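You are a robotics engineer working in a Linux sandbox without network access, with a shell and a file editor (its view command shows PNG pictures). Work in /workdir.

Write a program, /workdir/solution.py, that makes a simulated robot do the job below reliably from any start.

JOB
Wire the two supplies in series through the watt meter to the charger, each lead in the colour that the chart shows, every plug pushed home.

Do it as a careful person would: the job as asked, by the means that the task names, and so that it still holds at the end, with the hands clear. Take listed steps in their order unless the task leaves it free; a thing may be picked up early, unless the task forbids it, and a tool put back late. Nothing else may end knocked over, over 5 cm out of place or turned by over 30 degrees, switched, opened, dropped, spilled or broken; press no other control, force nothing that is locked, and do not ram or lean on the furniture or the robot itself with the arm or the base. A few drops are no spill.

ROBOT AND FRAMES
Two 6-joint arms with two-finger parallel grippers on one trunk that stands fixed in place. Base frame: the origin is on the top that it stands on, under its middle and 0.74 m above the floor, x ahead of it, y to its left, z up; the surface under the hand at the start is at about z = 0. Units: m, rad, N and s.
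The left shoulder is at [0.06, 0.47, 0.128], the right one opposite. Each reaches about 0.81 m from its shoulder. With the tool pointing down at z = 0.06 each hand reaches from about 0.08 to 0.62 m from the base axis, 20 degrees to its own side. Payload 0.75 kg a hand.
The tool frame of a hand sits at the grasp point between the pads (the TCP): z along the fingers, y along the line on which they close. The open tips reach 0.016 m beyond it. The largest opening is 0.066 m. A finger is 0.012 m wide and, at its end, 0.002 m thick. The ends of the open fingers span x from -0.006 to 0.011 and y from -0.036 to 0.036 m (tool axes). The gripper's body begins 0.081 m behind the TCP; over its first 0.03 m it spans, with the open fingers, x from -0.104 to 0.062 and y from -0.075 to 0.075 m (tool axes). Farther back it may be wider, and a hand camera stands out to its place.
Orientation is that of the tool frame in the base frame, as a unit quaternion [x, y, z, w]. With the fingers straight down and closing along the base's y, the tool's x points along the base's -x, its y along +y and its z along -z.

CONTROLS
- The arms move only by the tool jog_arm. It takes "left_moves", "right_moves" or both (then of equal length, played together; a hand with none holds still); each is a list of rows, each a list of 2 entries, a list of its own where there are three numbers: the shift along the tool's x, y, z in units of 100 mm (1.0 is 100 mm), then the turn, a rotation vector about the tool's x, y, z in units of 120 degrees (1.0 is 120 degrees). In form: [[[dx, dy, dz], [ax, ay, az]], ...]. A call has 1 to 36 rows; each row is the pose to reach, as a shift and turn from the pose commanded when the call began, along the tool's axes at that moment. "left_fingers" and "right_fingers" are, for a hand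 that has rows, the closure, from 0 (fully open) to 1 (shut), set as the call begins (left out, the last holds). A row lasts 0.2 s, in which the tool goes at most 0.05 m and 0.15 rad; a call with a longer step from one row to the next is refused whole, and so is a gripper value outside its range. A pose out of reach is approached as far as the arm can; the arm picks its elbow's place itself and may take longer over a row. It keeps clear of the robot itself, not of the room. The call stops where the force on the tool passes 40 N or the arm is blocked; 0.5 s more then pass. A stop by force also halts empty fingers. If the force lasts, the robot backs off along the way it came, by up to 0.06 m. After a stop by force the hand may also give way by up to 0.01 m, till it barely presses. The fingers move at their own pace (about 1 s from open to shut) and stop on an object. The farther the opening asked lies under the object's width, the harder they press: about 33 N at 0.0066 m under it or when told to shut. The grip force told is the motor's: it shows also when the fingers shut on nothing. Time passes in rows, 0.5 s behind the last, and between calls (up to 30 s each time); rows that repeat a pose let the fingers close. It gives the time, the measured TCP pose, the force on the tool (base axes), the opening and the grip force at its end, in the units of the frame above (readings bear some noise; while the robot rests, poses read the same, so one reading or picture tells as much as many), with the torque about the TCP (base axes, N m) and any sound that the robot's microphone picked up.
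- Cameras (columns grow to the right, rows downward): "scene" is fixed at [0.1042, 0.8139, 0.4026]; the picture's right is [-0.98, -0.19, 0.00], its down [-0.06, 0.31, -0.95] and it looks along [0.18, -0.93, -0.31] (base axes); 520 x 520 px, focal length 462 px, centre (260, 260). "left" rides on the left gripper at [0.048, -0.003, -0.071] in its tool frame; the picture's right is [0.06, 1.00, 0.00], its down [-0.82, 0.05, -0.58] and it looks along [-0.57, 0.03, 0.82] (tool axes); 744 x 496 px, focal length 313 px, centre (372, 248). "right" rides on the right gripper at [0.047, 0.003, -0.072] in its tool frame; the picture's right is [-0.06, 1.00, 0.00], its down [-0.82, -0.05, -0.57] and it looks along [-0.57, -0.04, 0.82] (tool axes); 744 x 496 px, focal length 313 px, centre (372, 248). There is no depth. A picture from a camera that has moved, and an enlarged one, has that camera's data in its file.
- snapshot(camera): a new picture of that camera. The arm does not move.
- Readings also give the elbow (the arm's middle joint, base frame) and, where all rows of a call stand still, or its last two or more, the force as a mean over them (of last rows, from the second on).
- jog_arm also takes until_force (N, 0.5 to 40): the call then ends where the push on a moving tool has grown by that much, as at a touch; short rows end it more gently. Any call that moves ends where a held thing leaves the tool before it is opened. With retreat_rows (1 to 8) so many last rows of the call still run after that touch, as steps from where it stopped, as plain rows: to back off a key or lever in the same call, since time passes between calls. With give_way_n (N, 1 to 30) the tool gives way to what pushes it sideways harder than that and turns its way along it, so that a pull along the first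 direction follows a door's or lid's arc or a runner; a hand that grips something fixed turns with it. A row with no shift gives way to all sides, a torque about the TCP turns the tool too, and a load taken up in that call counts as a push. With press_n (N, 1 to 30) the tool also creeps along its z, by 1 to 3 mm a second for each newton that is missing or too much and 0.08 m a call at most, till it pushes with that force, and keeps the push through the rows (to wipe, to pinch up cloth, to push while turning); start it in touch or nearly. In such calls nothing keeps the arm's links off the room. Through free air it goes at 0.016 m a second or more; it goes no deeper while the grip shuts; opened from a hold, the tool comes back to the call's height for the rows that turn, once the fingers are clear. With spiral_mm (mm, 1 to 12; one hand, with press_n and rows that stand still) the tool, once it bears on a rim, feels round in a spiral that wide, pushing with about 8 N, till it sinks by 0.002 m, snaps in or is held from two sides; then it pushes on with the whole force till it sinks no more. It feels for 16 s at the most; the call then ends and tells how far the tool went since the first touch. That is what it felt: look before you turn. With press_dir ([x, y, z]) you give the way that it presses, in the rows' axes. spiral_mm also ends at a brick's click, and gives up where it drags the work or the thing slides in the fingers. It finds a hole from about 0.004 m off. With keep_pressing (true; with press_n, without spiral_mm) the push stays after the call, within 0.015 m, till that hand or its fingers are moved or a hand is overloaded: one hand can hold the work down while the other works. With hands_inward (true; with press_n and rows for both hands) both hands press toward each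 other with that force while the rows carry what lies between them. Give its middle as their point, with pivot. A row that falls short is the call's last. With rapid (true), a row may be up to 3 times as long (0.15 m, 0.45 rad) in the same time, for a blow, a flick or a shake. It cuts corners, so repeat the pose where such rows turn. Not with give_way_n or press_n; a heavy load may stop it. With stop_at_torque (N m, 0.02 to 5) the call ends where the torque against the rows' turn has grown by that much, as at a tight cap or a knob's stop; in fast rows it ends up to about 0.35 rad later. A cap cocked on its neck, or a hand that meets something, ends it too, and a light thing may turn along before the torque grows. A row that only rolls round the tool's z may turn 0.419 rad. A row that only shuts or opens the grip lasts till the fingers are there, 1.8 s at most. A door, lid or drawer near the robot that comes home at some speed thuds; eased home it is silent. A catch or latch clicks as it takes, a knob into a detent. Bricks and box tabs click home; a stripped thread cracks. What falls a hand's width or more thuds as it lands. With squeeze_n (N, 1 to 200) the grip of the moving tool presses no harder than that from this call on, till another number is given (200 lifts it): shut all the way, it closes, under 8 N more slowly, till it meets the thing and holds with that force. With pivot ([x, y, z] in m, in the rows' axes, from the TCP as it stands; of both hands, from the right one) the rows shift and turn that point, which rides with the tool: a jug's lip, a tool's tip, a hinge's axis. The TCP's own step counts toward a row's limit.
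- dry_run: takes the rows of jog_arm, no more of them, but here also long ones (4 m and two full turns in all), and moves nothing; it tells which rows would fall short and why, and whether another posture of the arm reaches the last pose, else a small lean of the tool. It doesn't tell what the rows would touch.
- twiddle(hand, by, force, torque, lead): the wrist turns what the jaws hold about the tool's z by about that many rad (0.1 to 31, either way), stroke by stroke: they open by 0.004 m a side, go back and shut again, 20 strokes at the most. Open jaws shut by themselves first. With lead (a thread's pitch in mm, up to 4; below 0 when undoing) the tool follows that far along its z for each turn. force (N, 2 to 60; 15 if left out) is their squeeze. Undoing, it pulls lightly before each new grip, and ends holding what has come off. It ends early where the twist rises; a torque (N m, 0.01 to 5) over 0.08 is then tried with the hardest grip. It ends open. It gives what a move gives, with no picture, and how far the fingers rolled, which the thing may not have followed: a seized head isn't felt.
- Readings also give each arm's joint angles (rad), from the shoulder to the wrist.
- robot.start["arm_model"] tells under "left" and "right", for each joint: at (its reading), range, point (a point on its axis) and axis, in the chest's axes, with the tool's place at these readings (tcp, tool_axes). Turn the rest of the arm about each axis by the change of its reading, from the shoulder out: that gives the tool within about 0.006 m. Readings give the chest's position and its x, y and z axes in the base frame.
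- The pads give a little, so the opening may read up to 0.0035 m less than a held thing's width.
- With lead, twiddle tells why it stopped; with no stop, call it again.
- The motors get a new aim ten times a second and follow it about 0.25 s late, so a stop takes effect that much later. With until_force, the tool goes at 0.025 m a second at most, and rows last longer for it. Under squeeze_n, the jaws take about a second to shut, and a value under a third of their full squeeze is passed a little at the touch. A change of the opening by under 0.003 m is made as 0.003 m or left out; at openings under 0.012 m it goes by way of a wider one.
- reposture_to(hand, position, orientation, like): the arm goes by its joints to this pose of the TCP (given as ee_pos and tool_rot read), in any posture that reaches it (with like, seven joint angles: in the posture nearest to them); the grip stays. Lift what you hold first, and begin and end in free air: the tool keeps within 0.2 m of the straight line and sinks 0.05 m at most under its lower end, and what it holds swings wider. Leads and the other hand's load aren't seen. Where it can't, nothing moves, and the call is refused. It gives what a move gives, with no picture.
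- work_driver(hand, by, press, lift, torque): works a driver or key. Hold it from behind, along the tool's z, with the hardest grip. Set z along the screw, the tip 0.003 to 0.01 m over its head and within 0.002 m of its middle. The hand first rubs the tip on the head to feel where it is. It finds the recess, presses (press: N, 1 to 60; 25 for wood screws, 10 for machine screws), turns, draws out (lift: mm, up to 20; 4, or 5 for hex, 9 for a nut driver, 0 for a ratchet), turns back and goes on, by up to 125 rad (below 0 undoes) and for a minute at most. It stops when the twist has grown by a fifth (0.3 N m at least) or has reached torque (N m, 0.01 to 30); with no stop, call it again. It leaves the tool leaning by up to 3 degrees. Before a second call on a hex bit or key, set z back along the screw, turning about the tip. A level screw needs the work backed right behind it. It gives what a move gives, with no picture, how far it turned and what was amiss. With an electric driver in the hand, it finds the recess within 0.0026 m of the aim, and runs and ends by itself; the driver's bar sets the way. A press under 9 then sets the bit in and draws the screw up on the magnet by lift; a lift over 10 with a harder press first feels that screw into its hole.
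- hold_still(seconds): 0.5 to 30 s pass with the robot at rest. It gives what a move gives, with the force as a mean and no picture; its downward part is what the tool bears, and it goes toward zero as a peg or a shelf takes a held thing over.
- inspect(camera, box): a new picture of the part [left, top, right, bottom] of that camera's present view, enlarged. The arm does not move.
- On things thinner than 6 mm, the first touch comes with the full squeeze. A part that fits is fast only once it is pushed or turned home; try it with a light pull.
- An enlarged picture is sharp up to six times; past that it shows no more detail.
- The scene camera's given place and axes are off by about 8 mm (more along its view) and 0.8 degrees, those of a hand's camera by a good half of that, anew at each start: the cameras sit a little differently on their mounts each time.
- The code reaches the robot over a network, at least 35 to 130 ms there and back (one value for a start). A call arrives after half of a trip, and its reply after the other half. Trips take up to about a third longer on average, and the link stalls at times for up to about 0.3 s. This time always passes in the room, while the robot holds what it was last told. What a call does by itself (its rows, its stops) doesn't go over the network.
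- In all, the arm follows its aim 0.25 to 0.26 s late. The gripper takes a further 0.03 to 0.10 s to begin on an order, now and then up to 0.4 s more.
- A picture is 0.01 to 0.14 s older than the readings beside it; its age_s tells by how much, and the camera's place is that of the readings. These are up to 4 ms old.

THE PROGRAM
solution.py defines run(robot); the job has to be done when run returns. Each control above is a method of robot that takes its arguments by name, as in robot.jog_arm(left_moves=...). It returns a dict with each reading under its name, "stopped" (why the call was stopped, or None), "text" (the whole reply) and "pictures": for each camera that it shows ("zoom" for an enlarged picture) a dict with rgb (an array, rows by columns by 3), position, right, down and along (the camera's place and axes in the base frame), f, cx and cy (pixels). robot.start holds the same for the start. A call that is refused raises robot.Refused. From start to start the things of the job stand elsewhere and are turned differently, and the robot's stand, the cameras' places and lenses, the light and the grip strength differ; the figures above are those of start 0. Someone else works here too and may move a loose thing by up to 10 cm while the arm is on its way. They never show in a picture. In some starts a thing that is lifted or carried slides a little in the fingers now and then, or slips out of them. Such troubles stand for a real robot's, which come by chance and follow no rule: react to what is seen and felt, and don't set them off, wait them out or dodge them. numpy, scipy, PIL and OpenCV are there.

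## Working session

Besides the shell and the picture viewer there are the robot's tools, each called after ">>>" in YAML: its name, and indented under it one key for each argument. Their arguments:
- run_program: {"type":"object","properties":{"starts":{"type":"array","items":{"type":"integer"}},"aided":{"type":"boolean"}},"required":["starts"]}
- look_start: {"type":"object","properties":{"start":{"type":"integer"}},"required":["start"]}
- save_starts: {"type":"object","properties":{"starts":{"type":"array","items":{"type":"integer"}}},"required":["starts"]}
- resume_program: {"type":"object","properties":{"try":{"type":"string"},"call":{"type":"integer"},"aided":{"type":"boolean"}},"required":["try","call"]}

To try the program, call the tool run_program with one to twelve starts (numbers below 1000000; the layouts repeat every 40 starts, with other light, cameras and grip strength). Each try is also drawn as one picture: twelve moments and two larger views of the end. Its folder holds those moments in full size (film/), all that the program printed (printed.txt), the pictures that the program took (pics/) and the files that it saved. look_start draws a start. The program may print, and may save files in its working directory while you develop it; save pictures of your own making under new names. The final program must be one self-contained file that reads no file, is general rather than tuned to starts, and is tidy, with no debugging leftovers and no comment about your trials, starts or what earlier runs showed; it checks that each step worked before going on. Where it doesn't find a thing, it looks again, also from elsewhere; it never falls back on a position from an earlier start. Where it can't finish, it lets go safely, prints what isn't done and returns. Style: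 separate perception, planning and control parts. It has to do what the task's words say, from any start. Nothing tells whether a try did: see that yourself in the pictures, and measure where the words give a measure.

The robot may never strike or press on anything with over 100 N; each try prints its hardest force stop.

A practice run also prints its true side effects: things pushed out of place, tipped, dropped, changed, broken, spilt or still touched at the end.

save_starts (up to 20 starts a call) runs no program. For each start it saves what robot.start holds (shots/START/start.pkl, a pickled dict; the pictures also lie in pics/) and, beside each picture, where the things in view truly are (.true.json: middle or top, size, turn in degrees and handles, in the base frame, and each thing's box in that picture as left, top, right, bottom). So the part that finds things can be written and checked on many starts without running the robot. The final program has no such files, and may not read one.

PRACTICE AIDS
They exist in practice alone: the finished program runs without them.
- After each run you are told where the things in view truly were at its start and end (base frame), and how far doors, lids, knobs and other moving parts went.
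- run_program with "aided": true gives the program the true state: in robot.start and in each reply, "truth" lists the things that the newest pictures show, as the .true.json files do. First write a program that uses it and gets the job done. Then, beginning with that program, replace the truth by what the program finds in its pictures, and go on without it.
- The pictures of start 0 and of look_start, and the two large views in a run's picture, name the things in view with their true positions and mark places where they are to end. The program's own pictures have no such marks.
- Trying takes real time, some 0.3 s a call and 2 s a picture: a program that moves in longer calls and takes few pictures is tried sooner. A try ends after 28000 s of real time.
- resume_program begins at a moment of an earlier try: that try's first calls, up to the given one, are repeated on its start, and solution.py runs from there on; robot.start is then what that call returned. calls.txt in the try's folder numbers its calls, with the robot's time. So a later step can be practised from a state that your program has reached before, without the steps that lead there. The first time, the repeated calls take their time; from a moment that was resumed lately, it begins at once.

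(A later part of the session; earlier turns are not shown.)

```bash
cd /workdir; cat src/m_arm.py src/n_insertion.py
```

```text
# ======================================================================================
# Control: one arm and its hand
# ======================================================================================

JOINT_STIFFNESS = np.array([105.0, 265.0, 225.0, 92.0, 92.0, 10.0])
JOINT_FRICTION = np.array([5.5, 9.5, 7.5, 3.5, 3.5, 5.0]) * 1e-3
SNAG_TORQUES = np.array([3.0, 4.0, 5.0, 1.2, 4.5, 1.0])  # More than the joints' friction can account for.


class Setback(Exception):
    """A step didn't work; the job goes on with a new look at the bench."""


class Link:
    """The robot's controls. Keeps the newest readings and commands, and counts the snaps heard."""

    def __init__(self, robot):
        self.robot, self.start, self.reading, self.snaps = robot, robot.start, robot.start, 0
        self.commands = {side: self.pose(side) for side in SIDES}

    def pose(self, side):
        return Pose(self.reading[f"{side}_ee_pos"], Rotation.from_quat(self.reading[f"{side}_tool_rot"]).as_matrix())

    def call(self, control, **arguments):
        try:
            reply = getattr(self.robot, control)(**arguments)
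        except self.robot.Refused as refusal:
            raise Setback(f"{control} was refused: {refusal}") from refusal
        self.snaps += any(sound in str(reply.get("heard")) for sound in ("snap", "click"))
        if "left_ee_pos" in reply:
            self.reading = reply
        if reply.get("stopped"):
            self.commands = {side: self.pose(side) for side in SIDES}
        return reply


class Arm:
    """Moves one arm. Poses and angles are those that its motors read.

    Each joint trails its command by a droop plus a friction band. Both are learnt as the arm
    moves and are commanded on top.
    """

    def __init__(self, robot, side, chain):
        self.robot, self.side, self.chain = robot, side, chain
        self.lag = np.column_stack([np.zeros(6), JOINT_FRICTION])
        self.lag_covariance = np.array([np.diag([4e-3, 0.3 * band]) ** 2 for band in JOINT_FRICTION])

    def told(self, name):
        return self.robot.reading[f"{self.side}_{name}"]

    @property
    def pose(self):
        return self.robot.pose(self.side)

    @property
    def command(self):
        return self.robot.commands[self.side]

    @property
    def angles(self):
        return self.angles_at(self.pose)

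    @property
    def strained(self):
        torques = np.r_[self.told("wrist_force"), self.told("ft_torque")] @ self.chain.jacobian(self.angles, self.pose.p)
        return bool(np.any(np.abs(torques) > SNAG_TORQUES))

    def angles_at(self, pose):
        counted = np.array(self.told("joint angles"))[JOINTS]
        exact = self.chain.inverse(pose, counted)
        return counted if exact is None else exact

    def jog(self, poses, opening=None, **options):
        """Play commanded poses as rows. False if the robot stopped short of the last."""
        for first in range(0, len(poses), 36):
            batch = poses[first:first + 36]
            steps = [self.command.inverse @ pose for pose in batch]
            options[f"{self.side}_moves"] = [
                [(step.p / 0.1).tolist(), (rotation_vector(step.R) / (120 * DEG)).tolist()] for step in steps]
            if opening is not None:
                options[f"{self.side}_fingers"] = float(np.clip(1 - opening / FULL_OPENING, 0, 1))
            if self.robot.call("jog_arm", **options)["stopped"]:
                return False
            self.robot.commands[self.side] = batch[-1]
        return True

    def grip(self, opening):
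        self.jog([self.command] * 3, opening)

    def line(self, start, end, speed):
        """Joint angles, one set a row, that take the tool along a straight line."""
        first, last = self.chain.forward(start), self.chain.forward(end)
        turn = max(np.linalg.norm(last.twist_from(first)[3:]), abs((end - start)[5] - (end - start)[0]))
        count = int(max(1, np.ceil(np.linalg.norm(last.p - first.p) / speed), np.ceil(turn / 0.125)))
        rows = []
        for share in np.arange(1, count + 1) / count:
            blend = start + (end - start) * share
            straight = self.chain.inverse(Pose(first.p + (last.p - first.p) * share, self.chain.forward(blend).R), blend)
            rows.append(straight if self.chain.allows(straight, 0.03) else blend)
        return rows

    def follow(self, rows, opening=None, **options):
        """Command rows of joint angles, splitting any step that is too long for one row."""
        poses = [self.command]
        for pose in map(self.chain.forward, rows):
            start, twist = poses[-1], pose.twist_from(poses[-1])
            count = int(max(np.linalg.norm(twist[:3]) / 0.048, np.linalg.norm(twist[3:]) / 0.144)) + 1
            poses += [start.moved(twist * k / count) for k in range(1, count + 1)]
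        return self.jog(poses[1:], opening, **options)

    def move(self, stops, speed, opening=None):
        """Go through a list of joint angles along straight lines. False if it fell short."""
        rows = [self.angles]
        for stop in stops:
            rows += self.line(rows[-1], stop, speed)
        droop, band = self.lag.T
        ways, pushed = np.zeros(6), []
        for before, after in zip(rows, rows[1:]):
            ways = np.where(np.abs(after - before) > min(1.5e-3, 0.03 / len(rows)), np.sign(after - before), ways)
            pushed.append(after + droop + band * ways)
        if not self.follow(pushed + [pushed[-1]] * 2 + [rows[-1] + droop], opening):
            return False
        self.learn_lag(pushed[-1] - self.angles, ways, rows[-1] - rows[0])
        return True

    def run_up(self, goal, travel, lag):
        """Back off and come to joint angles with every joint sliding the way of `travel`.

        Returns the lag that the joints end with, which the next run should be given.
        """
        ways = np.where(travel < 0, -1.0, 1.0)
        start = goal + lag - ways * np.maximum(np.abs(travel), 4e-3)
        rows = [start - 2 * self.lag[:, 1] * ways] * 3 + list(np.linspace(start, goal + lag, 5)) + [goal + lag] * 2
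        if not self.follow(rows):
            raise Setback(f"the {self.side} arm was stopped")
        return self.angles_at(self.command) - self.angles

    def push(self, goal, lag, point, *forces, speed=0.006):
        """Bear on something at a point of the tool, with one force after the other, in base axes."""
        levers = self.chain.jacobian(goal, self.chain.forward(goal)(point))[:3]
        aims = goal + lag + np.array(forces) @ levers / JOINT_STIFFNESS
        count = 2 + int(np.linalg.norm(self.chain.forward(aims[0]).p - self.command.p) / speed)
        return self.follow([*np.linspace(self.angles_at(self.command), aims[0], count + 1)[1:-1], *aims, aims[-1], aims[-1]])

    def relax(self):
        """Stay in place without bearing on anything."""
        self.push(self.angles, self.lag[:, 0], np.zeros(3), np.zeros(3))

    def learn_lag(self, lags, ways, travel):
        """One Kalman step for each joint's droop and friction band."""
        for joint, (lag, covariance) in enumerate(zip(self.lag, self.lag_covariance)):
            covariance += np.diag([0.006, 0.001]) ** 2 * min(np.abs(travel).max(), 0.5) + np.eye(2) * 2e-4 ** 2
            if ways[joint]:
                row = np.array([1.0, ways[joint]])
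                gain = covariance @ row / (row @ covariance @ row + 1.5e-3 ** 2)
                lag += gain * np.clip(lags[joint] - row @ lag, -0.012, 0.012)
                covariance -= np.outer(gain, row @ covariance)
            lag[1] = np.clip(lag[1], 0.0, 2.5 * JOINT_FRICTION[joint])


class Hand:
    """An arm with its fingers and camera. Poses are true ones, as far as the calibration knows."""

    def __init__(self, robot, side, calibration):
        self.robot, self.side, self.calibration = robot, side, calibration
        self.sign = 1 if side == "left" else -1
        self.arm = Arm(robot, side, calibration.chains[side])
        self.lens = View(robot.start["pictures"][side])
        self.mount = self.told_mount = self.arm.pose.inverse @ self.lens.read
        self.home = self.arm.angles

    @property
    def pose(self):
        return self.calibration.tool(self.side, self.arm.angles)

    @property
    def opening(self):
        return self.arm.told("opening")

    def posture(self, pose):
        """Joint angles that put the tool at a pose. None if it is out of reach."""
        seed = self.home.copy()
        seed[5] += self.sign * (pose @ Pose(R=hand_axes(0, 0))).yaw
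        angles = self.calibration.angles(self.side, pose, seed)
        if angles is not None:
            angles[5] = wrap(angles[5])
        return angles if self.arm.chain.allows(angles) else None

    def near(self, point):
        """Whether a point is close enough to the shoulder to be worth trying."""
        return np.linalg.norm(point[:2] - self.arm.chain.points[0, :2]) < 0.7

    def reaches(self, *poses):
        return all(self.posture(pose) is not None for pose in poses)

    def needed(self, pose):
        angles = self.posture(pose)
        if angles is None:
            raise Setback(f"a pose is out of the {self.side} arm's reach")
        return angles

    def go(self, *poses, speed=0.04, opening=None):
        """Move through poses; the last has to be reached."""
        stops = [self.posture(pose) for pose in poses[:-1]] + [self.needed(poses[-1])]
        if not self.arm.move([stop for stop in stops if stop is not None], speed, opening):
            raise Setback(f"the {self.side} arm was stopped")

    def carry(self, pose):
        """Take what the hand holds to a pose, bit by bit. If it snags, go back to the start."""
        start, first, last = self.pose, self.arm.angles, self.needed(pose)
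        stops = self.arm.line(first, last, 0.006)
        for stop in stops[:-2][3::4] + [last]:
            moved = self.arm.move([stop], 0.013)
            if self.opening < 0.5 * MM or (not moved and "left the tool" in self.robot.reading["text"]):
                raise Setback("the lead slipped out of the hand")
            if not moved or self.arm.strained:
                note("snag", np.round(self.arm.told("wrist_force")), self.pose.p * 1000)
                self.go(start, speed=0.015)
                raise Setback("the lead snagged")

    def behind_camera(self, place, axes):
        """The tool's pose, with these axes, that has the camera at this place."""
        return Pose(place - axes @ self.told_mount.p, axes)

    def look(self, points=None):
        """A picture, enlarged to the part that holds these points if any are given."""
        if points is None:
            picture = self.robot.call("snapshot", camera=self.side)["pictures"][self.side]
        else:
            size = np.array(self.lens.rgb.shape[1::-1])
            pixels = np.clip(self.lens.project((self.pose @ self.mount).inverse(points)), 0, size)
            half = np.maximum(np.ptp(pixels, axis=0) / 2, 50)
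            middle = np.clip((pixels.min(0) + pixels.max(0)) / 2, half, size - half)
            box = np.round(np.r_[middle - half, middle + half]).astype(int).tolist()
            picture = self.robot.call("inspect", camera=self.side, box=box)["pictures"]["zoom"]
        view = View(picture)
        view.side, view.opening = self.side, self.opening
        view.angles = self.arm.angles_at(view.read @ self.told_mount.inverse)
        return self.placed(view)

    def placed(self, view):
        """The view with its camera's true pose by the present calibration."""
        view.mount = self.mount
        view.camera = self.calibration.tool(self.side, view.angles) @ self.mount
        return view


# ======================================================================================
# Control: one plug into one socket
# ======================================================================================

ENTERED = 5.5 * MM  # From this depth on, a pin is past its socket's funnel.
CLASPED = 9.0 * MM  # From this depth on, the socket holds the plug by itself.


class Insertion:
    """A held plug on the axis of a socket. `mouth` is the tool's pose with the pin's tip in the mouth."""

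    def __init__(self, hand, axes, tip, mouth):
        self.hand, self.axes, self.tip, self.mouth = hand, axes, tip, mouth
        self.snaps_before = hand.robot.snaps
        self.travel = self.angles_for([4 * MM, 0, 0]) - self.angles_for([-4 * MM, 0, 0])
        self.lags = [hand.arm.lag[:, 0] + hand.arm.lag[:, 1] * np.sign(self.travel)]

    @property
    def place(self):
        """The pin's tip from the socket's mouth, in the rig's axes."""
        return (self.hand.pose(self.tip) - self.mouth(self.tip)) @ self.axes

    @property
    def depth(self):
        return self.place[0]

    @property
    def snapped(self):
        return self.hand.robot.snaps > self.snaps_before

    @property
    def lag(self):
        return np.mean(self.lags[-3:], 0)

    def angles_for(self, place):
        return self.hand.needed(self.mouth.shifted(self.axes @ place))

    def come_to(self, place):
        self.lags.append(self.hand.arm.run_up(self.angles_for(place), self.travel, self.lag))
        note("come", (self.place - place) * 1000)

    def push(self, force, place, speed=0.006):
        went_on = self.hand.arm.push(self.angles_for(place), self.lag, self.tip, force * self.axes[:, 0], speed=speed)
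        note("push", force, self.place * 1000, np.round(self.hand.arm.told("wrist_force")), self.hand.robot.snaps, went_on)
        return went_on

    def press(self, force):
        """Push along the axis. A push near the robot's force limit has to be brisk to come about."""
        return self.push(force, [self.depth + 1 * MM, 0, 0], 0.006 if force < 38 else 0.024)

    def sound(self, sight_line):
        """Touch the panel above the hole. A picture tells the socket's direction; this tells how far it is."""
        self.come_to([-4 * MM, 0, 6 * MM])
        self.push(5, [0, 0, 6 * MM])
        if abs(self.depth) > 3.5 * MM:
            return False
        self.mouth = self.mouth.shifted(sight_line * self.depth / (sight_line @ self.axes[:, 0]))
        return True

    def wiggle(self, force, sideways):
        """Bear on the funnel and push sideways all round, so that the pin slips to its middle."""
        turn = np.arctan2(-self.place[2], -self.place[1]) + np.r_[0, np.linspace(0, 2 * np.pi, 11)]
        forces = [[force, sideways * np.cos(angle), sideways * np.sin(angle)] for angle in turn] + [[force, 0, 0]]
        lag = (self.lag + self.hand.arm.lag[:, 0]) / 2
        self.hand.arm.push(self.angles_for([self.depth + 1 * MM, 0, 0]), lag, self.tip, *forces @ self.axes.T)
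        note("push", "w%d" % sideways, self.place * 1000)

    def enter(self):
        """Slide the pin into the hole with little force. False if it is caught at the mouth."""
        for _ in range(3):
            self.come_to([-1.5 * MM, 0, 0])
            if np.linalg.norm(self.place[1:]) < 0.9 * MM:
                break
        self.push(4, [2 * MM, 0, 0])
        for force, sideways in ((8, 2), (9, 4), (10, 6), (11, 7)):
            if self.depth < ENTERED:
                self.wiggle(force, sideways)
        return self.depth > ENTERED

    def back_out(self):
        """Draw the pin straight out, to a little before the panel."""
        self.hand.arm.relax()
        for force in (0, 6, 12, 18, 24):
            if self.depth > -3 * MM:
                self.hand.arm.push(self.angles_for([-8 * MM, 0, 0]), self.hand.arm.lag[:, 0], self.tip, -force * self.axes[:, 0])
        self.hand.arm.relax()
```

```bash
cd /workdir; cat src/a_head.py src/h_bench.py src/k_plan.py
```

```text
"""Wire two supplies in series through a watt meter to a charger with five banana leads.

The file has four parts: the known shapes of the things, perception, planning and control.
Lengths are in metres and angles in radians. The rig's frame has its origin on the bench under
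the middle of the front panel, x into the panel, y to the left and z up. A plug's frame has its
origin where the pin leaves the body, x along the pin and z up.
"""
import functools
import itertools
from dataclasses import dataclass, field

import cv2
import numpy as np
from scipy import ndimage
from scipy.spatial.distance import cdist
from scipy.spatial.transform import Rotation

# ======================================================================================
# Known shapes
# ======================================================================================

MM = 0.001
DEG = np.pi / 180

# Socket name: (place along the panel, brightness of the panel between disc and white rim).
SOCKETS = {
    "supply 1 -": (0.2625, 0.7), "supply 1 +": (0.2225, 0.7),
    "supply 2 -": (0.1675, 0.7), "supply 2 +": (0.1275, 0.7),
    "meter in -": (0.0638, 0.2), "meter in +": (0.0238, 0.2),
    "meter out -": (-0.0280, 0.2), "meter out +": (-0.0680, 0.2),
    "charger -": (-0.1520, 0.03), "charger +": (-0.1920, 0.03),
}
# The chart's links: the two sockets of each, the left one first, and its lead's colour.
LINKS = {
    ("supply 1 -", "meter in -"): "black", ("supply 1 +", "supply 2 -"): "yellow",
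    ("supply 2 +", "meter in +"): "red", ("meter out -", "charger -"): "black",
    ("meter out +", "charger +"): "red",
}
SOCKET_HEIGHT = 0.042
RIM_RADIUS, RIM_WIDTH = 9.2 * MM, 0.9 * MM
RIG_HALF_WIDTH, BOX_HALF_WIDTH, RIG_DEPTH, RIG_HEIGHT = 0.2975, 0.2855, 0.175, 0.086
# Bare places on the front edge of the boxes' tops: (place along the panel, height).
RIG_TOPS = [(0.147, 0.077)] + [(y, 0.081) for y in (0.06, 0.03, 0.0, -0.03, -0.06)] + [(-0.16, 0.084), (-0.22, 0.084)]

BODY_LENGTH, BODY_HALF, BODY_ROUND = 30 * MM, 6.45 * MM, 3.0 * MM
PIN_LENGTH, PIN_RADIUS, PIN_ROUND = 16.9 * MM, 1.92 * MM, 0.8 * MM
BOOT_LENGTH, BOOT_RADII = 8.2 * MM, (4.5 * MM, 2.9 * MM)
CABLE_RADIUS, CABLE_LENGTH = 2.1 * MM, 0.29
TRACED_LENGTH = 0.295

SIDES = ("left", "right")
JOINTS = [0, 1, 3, 4, 5, 6]  # The six joints that turn, among the seven that are read.
FULL_OPENING = 0.066
FINGERTIP = np.array([0.0095, 0.0, 0.016])  # The shut fingers' corner nearest the camera, in the tool's frame.


def socket_point(name):
    """Middle of a socket's mouth in the rig's frame."""
    return np.array([0.0, SOCKETS[name][0], SOCKET_HEIGHT])


SOCKET_POINTS = np.array([socket_point(name) for name in SOCKETS])


# ======================================================================================
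# Geometry
# ======================================================================================

def rotation(vector):
    return Rotation.from_rotvec(vector).as_matrix()


def rotation_vector(matrix):
    return Rotation.from_matrix(matrix).as_rotvec()


def unit(vectors):
    vectors = np.asarray(vectors, float)
    return vectors / np.maximum(np.linalg.norm(vectors, axis=-1, keepdims=True), 1e-12)


def wrap(angle):
    return (angle + np.pi) % (2 * np.pi) - np.pi


class Pose:
    """A rigid placement. `pose(points)` maps points from its frame to the parent's."""

    def __init__(self, p=(0, 0, 0), R=None):
        self.p = np.array(p, float)
        self.R = np.eye(3) if R is None else np.array(R, float)

    @staticmethod
    def flat(x, y, yaw, z=0.0):
        return Pose([x, y, z], rotation([0, 0, yaw]))

    def __call__(self, points):
        return np.asarray(points, float) @ self.R.T + self.p

    def __matmul__(self, other):
        return Pose(self(other.p), self.R @ other.R)

    @property
    def inverse(self):
        return Pose(-self.R.T @ self.p, self.R.T)

    @property
    def yaw(self):
        return float(np.arctan2(self.R[1, 0], self.R[0, 0]))

    def moved(self, twist):
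        """Shifted by twist[:3] and turned about its own origin by twist[3:], in parent axes."""
        return Pose(self.p + twist[:3], rotation(twist[3:]) @ self.R)

    def shifted(self, shift):
        return Pose(self.p + shift, self.R)

    def twist_from(self, other):
        return np.r_[self.p - other.p, rotation_vector(self.R @ other.R.T)]


def hand_axes(yaw, pitch, roll=0.0):
    """A tool that points down, tipped forward by `pitch` and sideways by `roll`, facing `yaw`."""
    return Rotation.from_euler("ZXY", [yaw, roll, np.pi - pitch]).as_matrix()


class Bench:
    """What lies where, from maps of the mat and from the record of the sockets that are filled.

    `leads` gives for each link the plugs of the lead that it has or is to get, the loose ones first.
    `phantoms` are plugs of earlier maps that a close look didn't find.
    """

    def __init__(self, maps, rig, links, filled, phantoms):
        self.maps, self.rig, self.phantoms = maps, rig, phantoms
        self.seated = {name: Plug(colour, rig @ Pose(socket_point(name)), 1.0, socket=name)
                       for link, colour in links.items() for name in link if name in filled}
        self.leads = {link: [self.seated[name] for name in link if name in filled] for link in links}
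        self.loose, self.cables, self.sure = [], {}, True
        for colour in COLOURS:
            open_links = [link for link in links if links[link] == colour and not filled.issuperset(link)]
            begun = {plug: link for link in open_links for plug in self.leads[link]}
            plugs = self.best_plugs(colour, 2 * len(open_links) - len(begun))
            self.loose += plugs
            self.sure &= len(plugs) + len(begun) == 2 * len(open_links) and all(plug.score > 0.7 for plug in plugs)
            fresh = [link for link in open_links if filled.isdisjoint(link)]
            leads = self.pair_up(list(begun) + plugs) if len(open_links) > 1 else [list(begun) + plugs]
            for lead in sorted(filter(None, leads), key=lambda lead: -np.mean([plug.middle[1] for plug in lead])):
                self.leads[begun[lead[0]] if lead[0].socket else fresh.pop(0)] = lead[::-1]

    def best_plugs(self, colour, count):
        """The likeliest loose plugs of a colour, each taken from the map that shows it best."""
        sightings = []
        for mat in self.maps if count else []:
            for plug in find_plugs(mat, colour):
                plug.score -= 0.6 * np.clip(1 - mat.bare_share(plug.middle) / 0.35, 0, 1)
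                plug.score -= 0.3 * np.linalg.norm(plug.middle[:2] - mat.eye[:2])
                plug.score -= 0.2 * sum(other.colour == colour and np.linalg.norm(plug.middle - other.middle) < 0.012
                                        for other in self.phantoms)
                if plug.score > 0.5 and not any(
                        other.colour == colour and np.linalg.norm(plug.middle[:2] - mat.apparent(other.middle)) < 0.018
                        for other in self.seated.values()):
                    sightings.append(plug)
        plugs = []
        for plug in sorted(sightings, key=lambda plug: -plug.score):
            distance, same = min(((np.linalg.norm(plug.middle - other.middle), other) for other in plugs
                                  if plug.mat not in other.sightings), key=lambda entry: entry[0], default=(1.0, None))
            if distance > 0.026:
                plugs.append(same := plug)
            same.sightings[plug.mat] = plug
        return plugs[:count]

    @staticmethod
    def traces(mat, plug, others):
        """The best ways in a map from a plug to each of the others, and last to anywhere."""
        first, *ends = (one.sightings.get(mat, one) for one in [plug] + others)
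        ends = [np.r_[mat.apparent(end.tail), end.pose.yaw] for end in ends] + [None]
        return trace_cable(mat, plug.colour, mat.apparent(first.tail), first.pose.yaw + np.pi, ends)

    def cable_costs(self, plug, others):
        """For each of the others, how unlikely it is that one cable joins it to this plug."""
        costs = np.full(len(others), 12.0)
        for mat in self.maps:
            if mat.shows(plug.tail):
                costs = np.minimum(costs, [cost for cost, _ in self.traces(mat, plug, others)[:-1]])
        return costs + [10 * np.linalg.norm(other.tail - plug.tail) for other in others]

    def pair_up(self, plugs):
        """Sort the four plugs of one colour, or those of them that were found, into their two leads."""
        costs = {}
        for first, plug in enumerate(plugs[:-1]):
            for second, cost in enumerate(self.cable_costs(plug, plugs[first + 1:]), first + 1):
                costs[first, second] = cost + 100 * bool(plugs[second].socket)
        pairings = [((0, 1), (2, 3)), ((0, 2), (1, 3)), ((0, 3), (1, 2))]
        totals = [sum(costs.get(pair, 8.0) for pair in pairs) for pairs in pairings]
        note("pairings", plugs and plugs[0].colour, np.array(totals))
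        self.sure &= sorted(totals)[1] > min(totals) + 3
        return [[plugs[index] for index in pair if index < len(plugs)] for pair in pairings[np.argmin(totals)]]

    def cable_in(self, mat, plug):
        """How badly a map shows a plug's cable, and points on it. Near a seated plug it is off the mat."""
        if (mat, plug) not in self.cables:
            mates = [other for lead in self.leads.values() if plug in lead for other in lead if other is not plug]
            *joined, (loose_cost, loose_way) = self.traces(mat, plug, mates)
            cost, way = min(joined + [(loose_cost + 6, loose_way)], key=lambda trace: trace[0])
            lengths = np.arange(len(way)) * CABLE_STEP
            from_socket = np.min([lengths[::order] + (0 if end.socket else 1)
                                  for end, order in zip([plug] + mates, (1, -1))], 0)
            heights = np.interp(from_socket, [0.02, 0.15], [SOCKET_HEIGHT, CABLE_RADIUS])
            self.cables[mat, plug] = cost, mat.lifted(way, heights)
        return self.cables[mat, plug]

    def cable(self, plug, preferred):
        """Points on a plug's cable from its tail on, by the preferred map unless another shows it better."""
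        maps = [mat for mat in self.maps if mat.shows(plug.tail)] or [preferred]
        best = min(maps, key=lambda mat: self.cable_in(mat, plug)[0] - 2 * (mat is preferred))
        return self.cable_in(best, plug)[1]

    def anchored(self, plug):
        """Points on the seated plugs and on their cables, as seen with this plug, short of its own tail."""
        points = [np.zeros((0, 3))] + [other.pose(np.outer(np.linspace(0, -0.04, 9), [1, 0, 0])) for other in self.seated.values()]
        for lead in self.leads.values():
            if lead and lead[-1].socket and np.linalg.norm(lead[-1].middle - plug.middle) < CABLE_LENGTH:
                points.append(self.cable(lead[-1], plug.mat)[:-12 if plug in lead else None])
        return np.vstack(points)

    def loops_over(self, plug):
        """The cables of the finished links that lie over a loose plug's own cable."""
        mat, loops = plug.mat, []
        for lead in self.leads.values():
            if lead and lead[0].socket and len(lead) == 2 and np.linalg.norm(lead[0].middle - plug.middle) < CABLE_LENGTH:
                loop, own = self.cable(lead[0], mat), mat.apparent(self.cable(plug, mat))
                own = np.vstack([own, (own[1:] + own[:-1]) / 2])
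                crossing = own[cdist(own, mat.apparent(loop)).min(1) < 5 * MM]
                if len(crossing) and (lead[0].colour == plug.colour or mat.sample(mat.share(plug.colour), crossing).min() < 0.5):
                    loops.append(loop)
        return loops

    def map_over(self, point):
        return min(self.maps, key=lambda mat: np.linalg.norm(mat.eye[:2] - point[:2]))


def cable_from_close(view, rig, colour, place):
    """A cable's exact place, looked for across its expected one. None if it isn't there."""
    mat = MatMap([view], rig, place.p, (0.06, 0.06))
    offsets = np.arange(-12, 13) * MM
    lines = place(np.stack(np.meshgrid(np.linspace(-0.01, 0.01, 5), offsets, [0.0]), -1)[:, :, 0])
    shares = ndimage.uniform_filter1d(mat.sample(mat.share(colour), lines[..., :2]).mean(1), 3) - 10 * np.abs(offsets)
    return place @ Pose([0, offsets[shares.argmax()], 0]) if shares.max() > 0.4 else None


def plug_from_close(view, rig, plug, reach):
    """A loose plug's exact pose from a picture taken near by. None if it isn't within `reach`."""
    guesses = [plug.pose]
    if reach > 6 * MM:
        for found in find_plugs(MatMap([view], rig, plug.middle, (0.06, 0.06)), plug.colour):
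            if np.linalg.norm(found.middle - plug.middle) < reach:
                turned = abs(wrap(found.pose.yaw - plug.pose.yaw)) > np.pi / 2
                guesses += [found.pose] + [found.pose @ Pose.flat(-BODY_LENGTH, 0, np.pi)] * int(turned)
    fixes = []
    for guess in guesses:
        guess = view.camera.inverse @ guess
        spread = plug_covariance(guess, [6 * MM, 6 * MM, 2.5 * MM], [12 * DEG, 6 * DEG, 12 * DEG])
        fixes.append(fit_plug(view, plug.colour, guess, guess, spread, spans=(4, 3, 2, 1, 0.6, 0.5)))
    note("close fits", [fix and np.round([fix.body, fix.front, fix.pin], 2).tolist() for fix in fixes])
    best = max(filter(None, fixes), key=lambda fix: fix.score, default=None)
    if best is None or best.score < 0.6:
        return None
    found = Plug(plug.colour, view.camera @ best.pose, best.score)
    return found if np.linalg.norm(found.middle - plug.middle) < reach + 5 * MM else None


def plug_in_hand(view, colour, held):
    """The pose of a held plug in the tool's frame, starting from where it last was. None if unseen."""
    best, about = None, Pose([-BODY_LENGTH / 2, 0, 0])
    for count, (slide, tilt) in enumerate(((0, 0), (0, 0), (-5, 0), (5, 0), (0, -15), (0, 15), (-10, 0), (0, -30), (0, 30))):
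        guess = view.mount.inverse @ held @ about @ Pose([slide * MM, 0, 0], rotation([0, tilt * DEG, 0])) @ about.inverse
        spread = plug_covariance(guess, [4 * MM, 1.5 * MM, 3 * MM], [3 * DEG, 8 * DEG, 2 * DEG])
        fix = fit_plug(view, colour, guess, guess, spread, spans=(3, 2, 1, 0.6, 0.5) if count else (1, 0.6, 0.5))
        if fix and (best is None or fix.score > best.score + 0.03):
            best = fix
        if count and best and best.score > 1.3:
            break
    note("in hand", best and np.round([best.body, best.front, best.pin], 2).tolist())
    return view.mount @ best.pose if best and best.score > 0.5 else None


def plug_gap(view, camera, name, colour):
    """How far a plug in a socket stands off the panel. None if no such plug is seen there.

    `camera` is the view's pose in the rig's frame.
    """
    fixes = []
    for gap in (0, 5 * MM, 10 * MM):
        guess = camera.inverse @ Pose(socket_point(name) - [gap, 0, 0])
        spread = plug_covariance(guess, [4 * MM, 0.6 * MM, 0.3 * MM], [2 * DEG, 0.7 * DEG, 1.5 * DEG])
        fixes.append(fit_plug(view, colour, guess, guess, spread, spans=(3, 2, 1, 0.6)))
    best = max(filter(None, fixes), key=lambda fix: fix.body, default=None)
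    note("gap", name, colour, best and (round(best.body, 2), round(-(camera @ best.pose).p[0] / MM, 1)))
    return -(camera @ best.pose).p[0] if best and best.body > 0.3 else None


# ======================================================================================
# Planning
# ======================================================================================

DRAG_COST, HOOKING_COST = 1.5, 3.0
GRIP_POINT = FINGERTIP - [4.5 * MM, 0, 4.5 * MM]  # The spot between the pads that a plug's axis passes.


@dataclass
class Grip:
    """A way to hold a plug: how far behind its front, the hand's angles to it, and the opening before.

    `floor` is the lowest that the fingertips go.
    """
    behind: float = 19 * MM
    pitch: float = 15 * DEG
    roll: float = 0.0
    yaw: float = 0.0
    opening: float = 0.028
    floor: float = 0.5 * MM

    @property
    def awkwardness(self):
        return (abs(self.behind - Grip.behind) / 0.03 + abs(self.pitch - Grip.pitch) + 2 * abs(self.roll)
                + 2 * abs(self.yaw) + (Grip.opening - self.opening) / 0.04)

    def tool(self, plug):
        """The tool's pose for a plug at this pose, which may be rolled or a little tipped."""
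        tip = np.arcsin(plug.R[2, 0])
        axes = hand_axes(plug.yaw + self.yaw, self.pitch + (tip if abs(tip) > 12 * DEG else 0), self.roll)
        tool = Pose(plug([-self.behind, 0, 0]) - axes @ GRIP_POINT, axes)
        lowest = tool(FINGERTIP + np.outer([-1, 1], [0, self.opening / 2, 0]))[:, 2].min()
        return tool.shifted([0, 0, max(0.0, self.floor - lowest)])


GRIPS = sorted((Grip(behind * MM, pitch * DEG, roll * DEG, yaw * DEG, opening)
                for behind, pitch in ((19, 15), (22, 15), (25, 15), (15, 27), (19, 27), (22, 27), (25, 27))
                for roll, yaw in ((0, 0), (-12, 0), (12, 0), (0, -12), (0, 12))
                for opening in (0.028, 0.021)), key=lambda grip: grip.awkwardness)
CABLE_GRIP = Grip(behind=0.0, pitch=0.0, opening=0.02, floor=-0.5 * MM)


@dataclass
class Step:
    """Take a plug and push it into a socket or lay it down at a spot; or drag it by its cable."""
    cost: float
    hand: "Hand"
    plug: Plug
    grip: Grip
    socket: str = None
    spot: Pose = None
    on_cable: Pose = None
    shift: np.ndarray = None


@functools.lru_cache
def hand_outline(opening):
    """Points on the fingers, the gripper's body and the camera, in the tool's frame."""
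    fingers = [[x, side * (opening / 2 + outer * min(0.003 + 0.43 * up, 0.04)), FINGERTIP[2] - up]
               for up in np.arange(0, 0.095, 0.005) for x in (-0.004 - 0.3 * up, FINGERTIP[0] + 0.12 * up)
               for side in (-1, 1) for outer in (0, 0.5, 1)]
    body = [[x, y, -0.081] for x in np.linspace(-0.104, 0.062, 5) for y in np.linspace(-0.075, 0.075, 5)]
    return np.array(fingers + body + [[0.07, y, -0.055] for y in (-0.025, 0.025)])


def box_distances(points, low, high):
    return np.linalg.norm(np.maximum(np.maximum(low - points, points - high), 0), axis=-1)


def clearance(rig, filled, tool, opening):
    """The least distance from the hand to the rig, to the plugs in it and to the robot's feet."""
    points = tool(hand_outline(opening))
    local = rig.inverse(points)
    distances = [box_distances(local, [0, -BOX_HALF_WIDTH, 0], [RIG_DEPTH, BOX_HALF_WIDTH, RIG_HEIGHT]),
                 box_distances(local, [-0.004, -RIG_HALF_WIDTH, 0], [RIG_DEPTH, RIG_HALF_WIDTH, 0.014])]
    distances += [box_distances(local - socket_point(name), [-BODY_LENGTH - 0.006, -BODY_HALF, -BODY_HALF],
                                [0, BODY_HALF, BODY_HALF]) for name in filled]
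    distances += [np.linalg.norm(points[:, :2] - middle, axis=1) - 0.6 * radius for middle, radius in ROBOT_FEET]
    return min(values.min() for values in distances)


def passes(points, others, distance):
    """Whether two rows of points come this near to each other, seen from above."""
    return cdist(points[:, :2], others[:, :2]).min(initial=np.inf) < distance


def within(loop, point):
    """From 0 for a point well outside a loop of cable to 1 for one on or inside it, seen from above."""
    depth = cv2.pointPolygonTest(loop[:, :2].astype(np.float32), (float(point[0]), float(point[1])), True)
    return float(np.clip(1 + depth / 0.02, 0, 1))


def between_pads(plug):
    """Where shutting fingers put a plug that lies at this pose in the tool's frame."""
    along = unit(plug.R[:, 0] * [1, 0, 1])
    return Pose(plug.p * [1, 0, 1], np.column_stack([along, [0, 1, 0], np.cross(along, [0, 1, 0])]))


def upright(held):
    """A held plug's pose in the tool's frame, rolled about its axis to lie square to the pads."""
    along = held.R[:, 0]
    across = unit([0, 1, 0] - along * along[1])
    return Pose(held.p, np.column_stack([along, across, np.cross(along, across)]))


def before_socket(rig, name, gap, height=0.0):
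    """A plug's pose with its pin's tip `gap` before a socket's mouth."""
    return rig @ Pose(socket_point(name) + [-PIN_LENGTH - gap, 0, height])


class Planner:
    """Chooses the next step. It remembers the grips that didn't work."""

    def __init__(self, hands, links):
        self.hands, self.links, self.missed = hands, links, []

    def next_step(self, bench):
        """The cheapest step; a link that is begun comes first. None if there is none."""
        steps = []
        for link, lead in bench.leads.items():
            link_cost = -6.0 if any(plug.socket for plug in lead) else self.covering(bench, link)
            for plug in (plug for plug in lead if not plug.socket):
                for step in self.steps_with(bench, link, plug):
                    step.cost += link_cost + 3 * max(0.0, 1.0 - plug.score)
                    steps.append(step)
        return min(steps, key=lambda step: step.cost, default=None)

    def steps_with(self, bench, link, plug):
        """The steps that a loose plug allows. It is dragged only where it is hard to take."""
        steps, onward, loops = [], [], bench.loops_over(plug)
        for hand in self.hands:
            cost, grip = self.best_grip(bench, hand, plug)
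            sockets = [name for name in link if grip and name not in bench.seated]
            for socket in sockets:
                step = self.step_to(bench, hand, plug, grip, socket, link)
                if step:
                    onward.append(step.cost + sum(self.tangling(bench, plug, mate, socket, link)
                                                  for mate in bench.leads[link] if mate is not plug))
                    way = np.linspace(plug.middle, before_socket(bench.rig, socket, 0.03).p, 80)
                    step.cost = onward[-1] + cost + HOOKING_COST * any(passes(way, loop, 4 * MM) for loop in loops)
                    steps.append(step)
        if min((step.cost for step in steps), default=np.inf) > min(onward, default=0.0) + DRAG_COST:
            step = self.drag(bench, plug, bench.leads[link], loops)
            if step:
                step.cost += min(onward, default=1.0)
                steps.append(step)
        return steps

    @staticmethod
    def covering(bench, link):
        """A cost for the other leads' plugs that this link's cable will hang round.

        It is less for those whose own sockets lie within the link.
        """
        left, right = (socket_point(name)[1] for name in link)
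        turn = np.linspace(0, np.pi, 40)
        depth = min(0.205 - 0.38 * (left - right), 0.158)
        loop = bench.rig(np.column_stack([-depth * np.abs(np.sin(turn)) ** 0.7,
                                          (left + right + (left - right) * np.cos(turn)) / 2, 0 * turn]))
        return sum((0.5 if all(right < socket_point(name)[1] < left for name in other) else 2.0) * within(loop, plug.middle)
                   for other, lead in bench.leads.items() if other != link for plug in lead if not plug.socket)

    @staticmethod
    def tangling(bench, plug, mate, socket, link):
        """A cost for taking a lead's first plug towards its mate or across it."""
        if mate.socket:
            return 0.0
        side = 1 if plug.middle[1] > mate.middle[1] else -1
        spread = side * (bench.rig(socket_point(socket))[1] - mate.middle[1])
        return 10 * np.clip(0.08 - spread, 0, 0.15) + 1.5 * ((socket == link[0]) != (side > 0))

    def best_grip(self, bench, hand, plug):
        """The cost of the best grip that this hand can reach, and that grip."""
        best, anchored = (np.inf, None), bench.anchored(plug)
        for grip in GRIPS if hand.near(plug.middle) else []:
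            if grip.awkwardness >= best[0]:
                break
            cost = grip.awkwardness + self.hindrance(bench, plug.mat, anchored, plug.pose, grip)
            cost += 3 * plug.mat.clutter(plug.pose, patch(np.linspace(-60, 0, 21), [0, 3]), but=plug.colour)
            if cost < best[0] and self.comes_down_on(hand, grip.tool(plug.pose)):
                best = (cost, grip)
        return best

    @staticmethod
    def comes_down_on(hand, tool):
        return hand.reaches(tool, tool.shifted([0, 0, 0.07]))

    def hindrance(self, bench, mat, anchored, place, grip, half_width=BODY_HALF):
        """A cost for what the hand would hit, come down on or shut in when it grips at a place."""
        tool = grip.tool(place)
        room = clearance(bench.rig, bench.seated, tool, grip.opening)
        if room < 2 * MM:
            return np.inf
        swept = patch(-grip.behind / MM + np.arange(-6, 7, 3), np.arange(half_width / MM + 4.5, grip.opening / 2 / MM + 4.6, 1.5))
        between = box_distances(tool.inverse(anchored), [-0.008, -grip.opening / 2, -0.08], [0.012, grip.opening / 2, 0.02])
        repeats = sum(0.3 * (np.linalg.norm(tool.p - other.p) < 0.02)
                      + 0.8 * np.exp(-(np.linalg.norm(tool.twist_from(other) * np.repeat([1, 0.02], 3)) / 0.004) ** 2)
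                      for other in self.missed)
        return (10 * mat.clutter(place, swept) + 2 * max(0.0, 1 - room / 0.012) ** 2 + repeats
                + 6 * max(0.0, 1 - between.min(initial=1.0) / (8 * MM)))

    def drag(self, bench, plug, lead, loops):
        """The step that drags a plug into the open by its cable. None if there is none."""
        cable, anchored = bench.cable(plug, plug.mat), bench.anchored(plug)
        shifts = [length * np.array([np.cos(turn), np.sin(turn), 0])
                  for length in (0.035, 0.06, 0.09, 0.12) for turn in np.arange(0, 360, 30) * DEG]
        after = [2 * np.linalg.norm(shift) + 0.5 * self.hindrance(bench, plug.mat, anchored, plug.pose.shifted(shift), Grip())
                 + 0.5 * HOOKING_COST * max((within(loop, plug.middle + shift) for loop in loops), default=0.0)
                 for shift in shifts]
        steps = []
        for index, way in itertools.product(range(3, 30, 2), (1, -1)):
            towards = unit(cable[index - 2] - cable[index + 2])
            place = Pose.flat(*cable[index, :2], np.arctan2(way * towards[1], way * towards[0]), CABLE_RADIUS)
            others = anchored[cdist(anchored, cable[:index + 8]).min(1) > 4 * MM]
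            taking = self.hindrance(bench, plug.mat, others, place, CABLE_GRIP, CABLE_RADIUS) if cable[index, 2] < 0.015 else np.inf
            for shift, cost in zip(shifts, after):
                taut = any(np.linalg.norm(place.p + shift - mate.tail) > CABLE_LENGTH - index * CABLE_STEP - 0.03
                           for mate in lead if mate.socket)
                if not taut and not passes(np.linspace(place.p, place.p + shift, 30), others, 6 * MM):
                    cost += DRAG_COST + taking + 0.02 * index + 0.1 * abs(place.yaw) + 0.5 * (1 + unit(shift) @ towards) ** 2
                    steps += [Step(cost + 0.2 * (hand.sign * place.p[1] < 0), hand, plug, CABLE_GRIP, on_cable=place, shift=shift)
                              for hand in self.hands if hand.near(place.p) and np.isfinite(cost)]
        for step in sorted(steps, key=lambda step: step.cost)[:150]:
            tool = CABLE_GRIP.tool(step.on_cable)
            end = tool.shifted(step.shift)
            if clearance(bench.rig, bench.seated, end, 0.01) > 0.01 and all(self.comes_down_on(step.hand, pose) for pose in (end, tool)):
                return step
        return None

    def serves(self, bench, hand, socket):
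        """Whether a hand can push a plug into this socket, with some reach to spare."""
        return hand.reaches(*(Grip().tool(before_socket(bench.rig, socket, gap, height)).shifted([0, -0.008 * hand.sign, 0])
                              for gap, height in ((-0.035, 0), (0.03, 0.06))))

    def hand_for(self, rig, socket):
        """The hand on a socket's side."""
        return max(self.hands, key=lambda hand: hand.sign * rig(socket_point(socket))[1])

    def step_to(self, bench, hand, plug, grip, socket, link):
        """The step that brings a plug to a socket, or else to where the other hand can take it over."""
        if self.serves(bench, hand, socket):
            stretch = max(0.0, 0.05 - hand.sign * bench.rig(socket_point(socket))[1])
            return Step(2 * stretch, hand, plug, grip, socket=socket)
        spots = [Pose.flat(x, y, bench.rig.yaw, BODY_HALF) for x in bench.rig.p[0] - np.arange(0.06, 0.2, 0.015)
                 for y in -hand.sign * np.arange(-0.02, 0.07, 0.01)]
        anchors = [bench.seated[name].tail for name in link if name in bench.seated]

        def cost(spot):
            clutter = bench.map_over(spot.p).clutter(spot, patch(np.arange(-45, 20, 4), [0, 4, 8, 12, 16, 20]))
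            return (8 * clutter + 3 * abs(spot.p[0] - bench.rig.p[0] + 0.1) + 3 * hand.sign * spot.p[1]
                    + sum(30 * max(0.0, np.linalg.norm(spot.p - anchor) - 0.2) for anchor in anchors))

        for spot in sorted(spots, key=cost):
            if all(other.reaches(Grip().tool(spot), Grip().tool(spot).shifted([0, -0.01 * other.sign, 0.07])) for other in self.hands):
                return Step(1.0 + cost(spot), hand, plug, grip, spot=spot)
        return None

    def brace(self, rig, helper, socket):
        """Where the idle hand can press the rig down, near this socket but clear of the other hand."""
        for y, height in sorted(RIG_TOPS, key=lambda top: helper.sign * top[0]):
            axes = hand_axes(rig.yaw, 20 * DEG, -helper.sign * 25 * DEG)
            tool = Pose(rig([0.016, y, height + 0.004]) - axes @ [0, 0, FINGERTIP[2]], axes)
            if helper.sign * (y - socket_point(socket)[1]) > 0.155 and helper.reaches(tool, tool.shifted([0, 0, 0.08])):
                return tool
        return None
```

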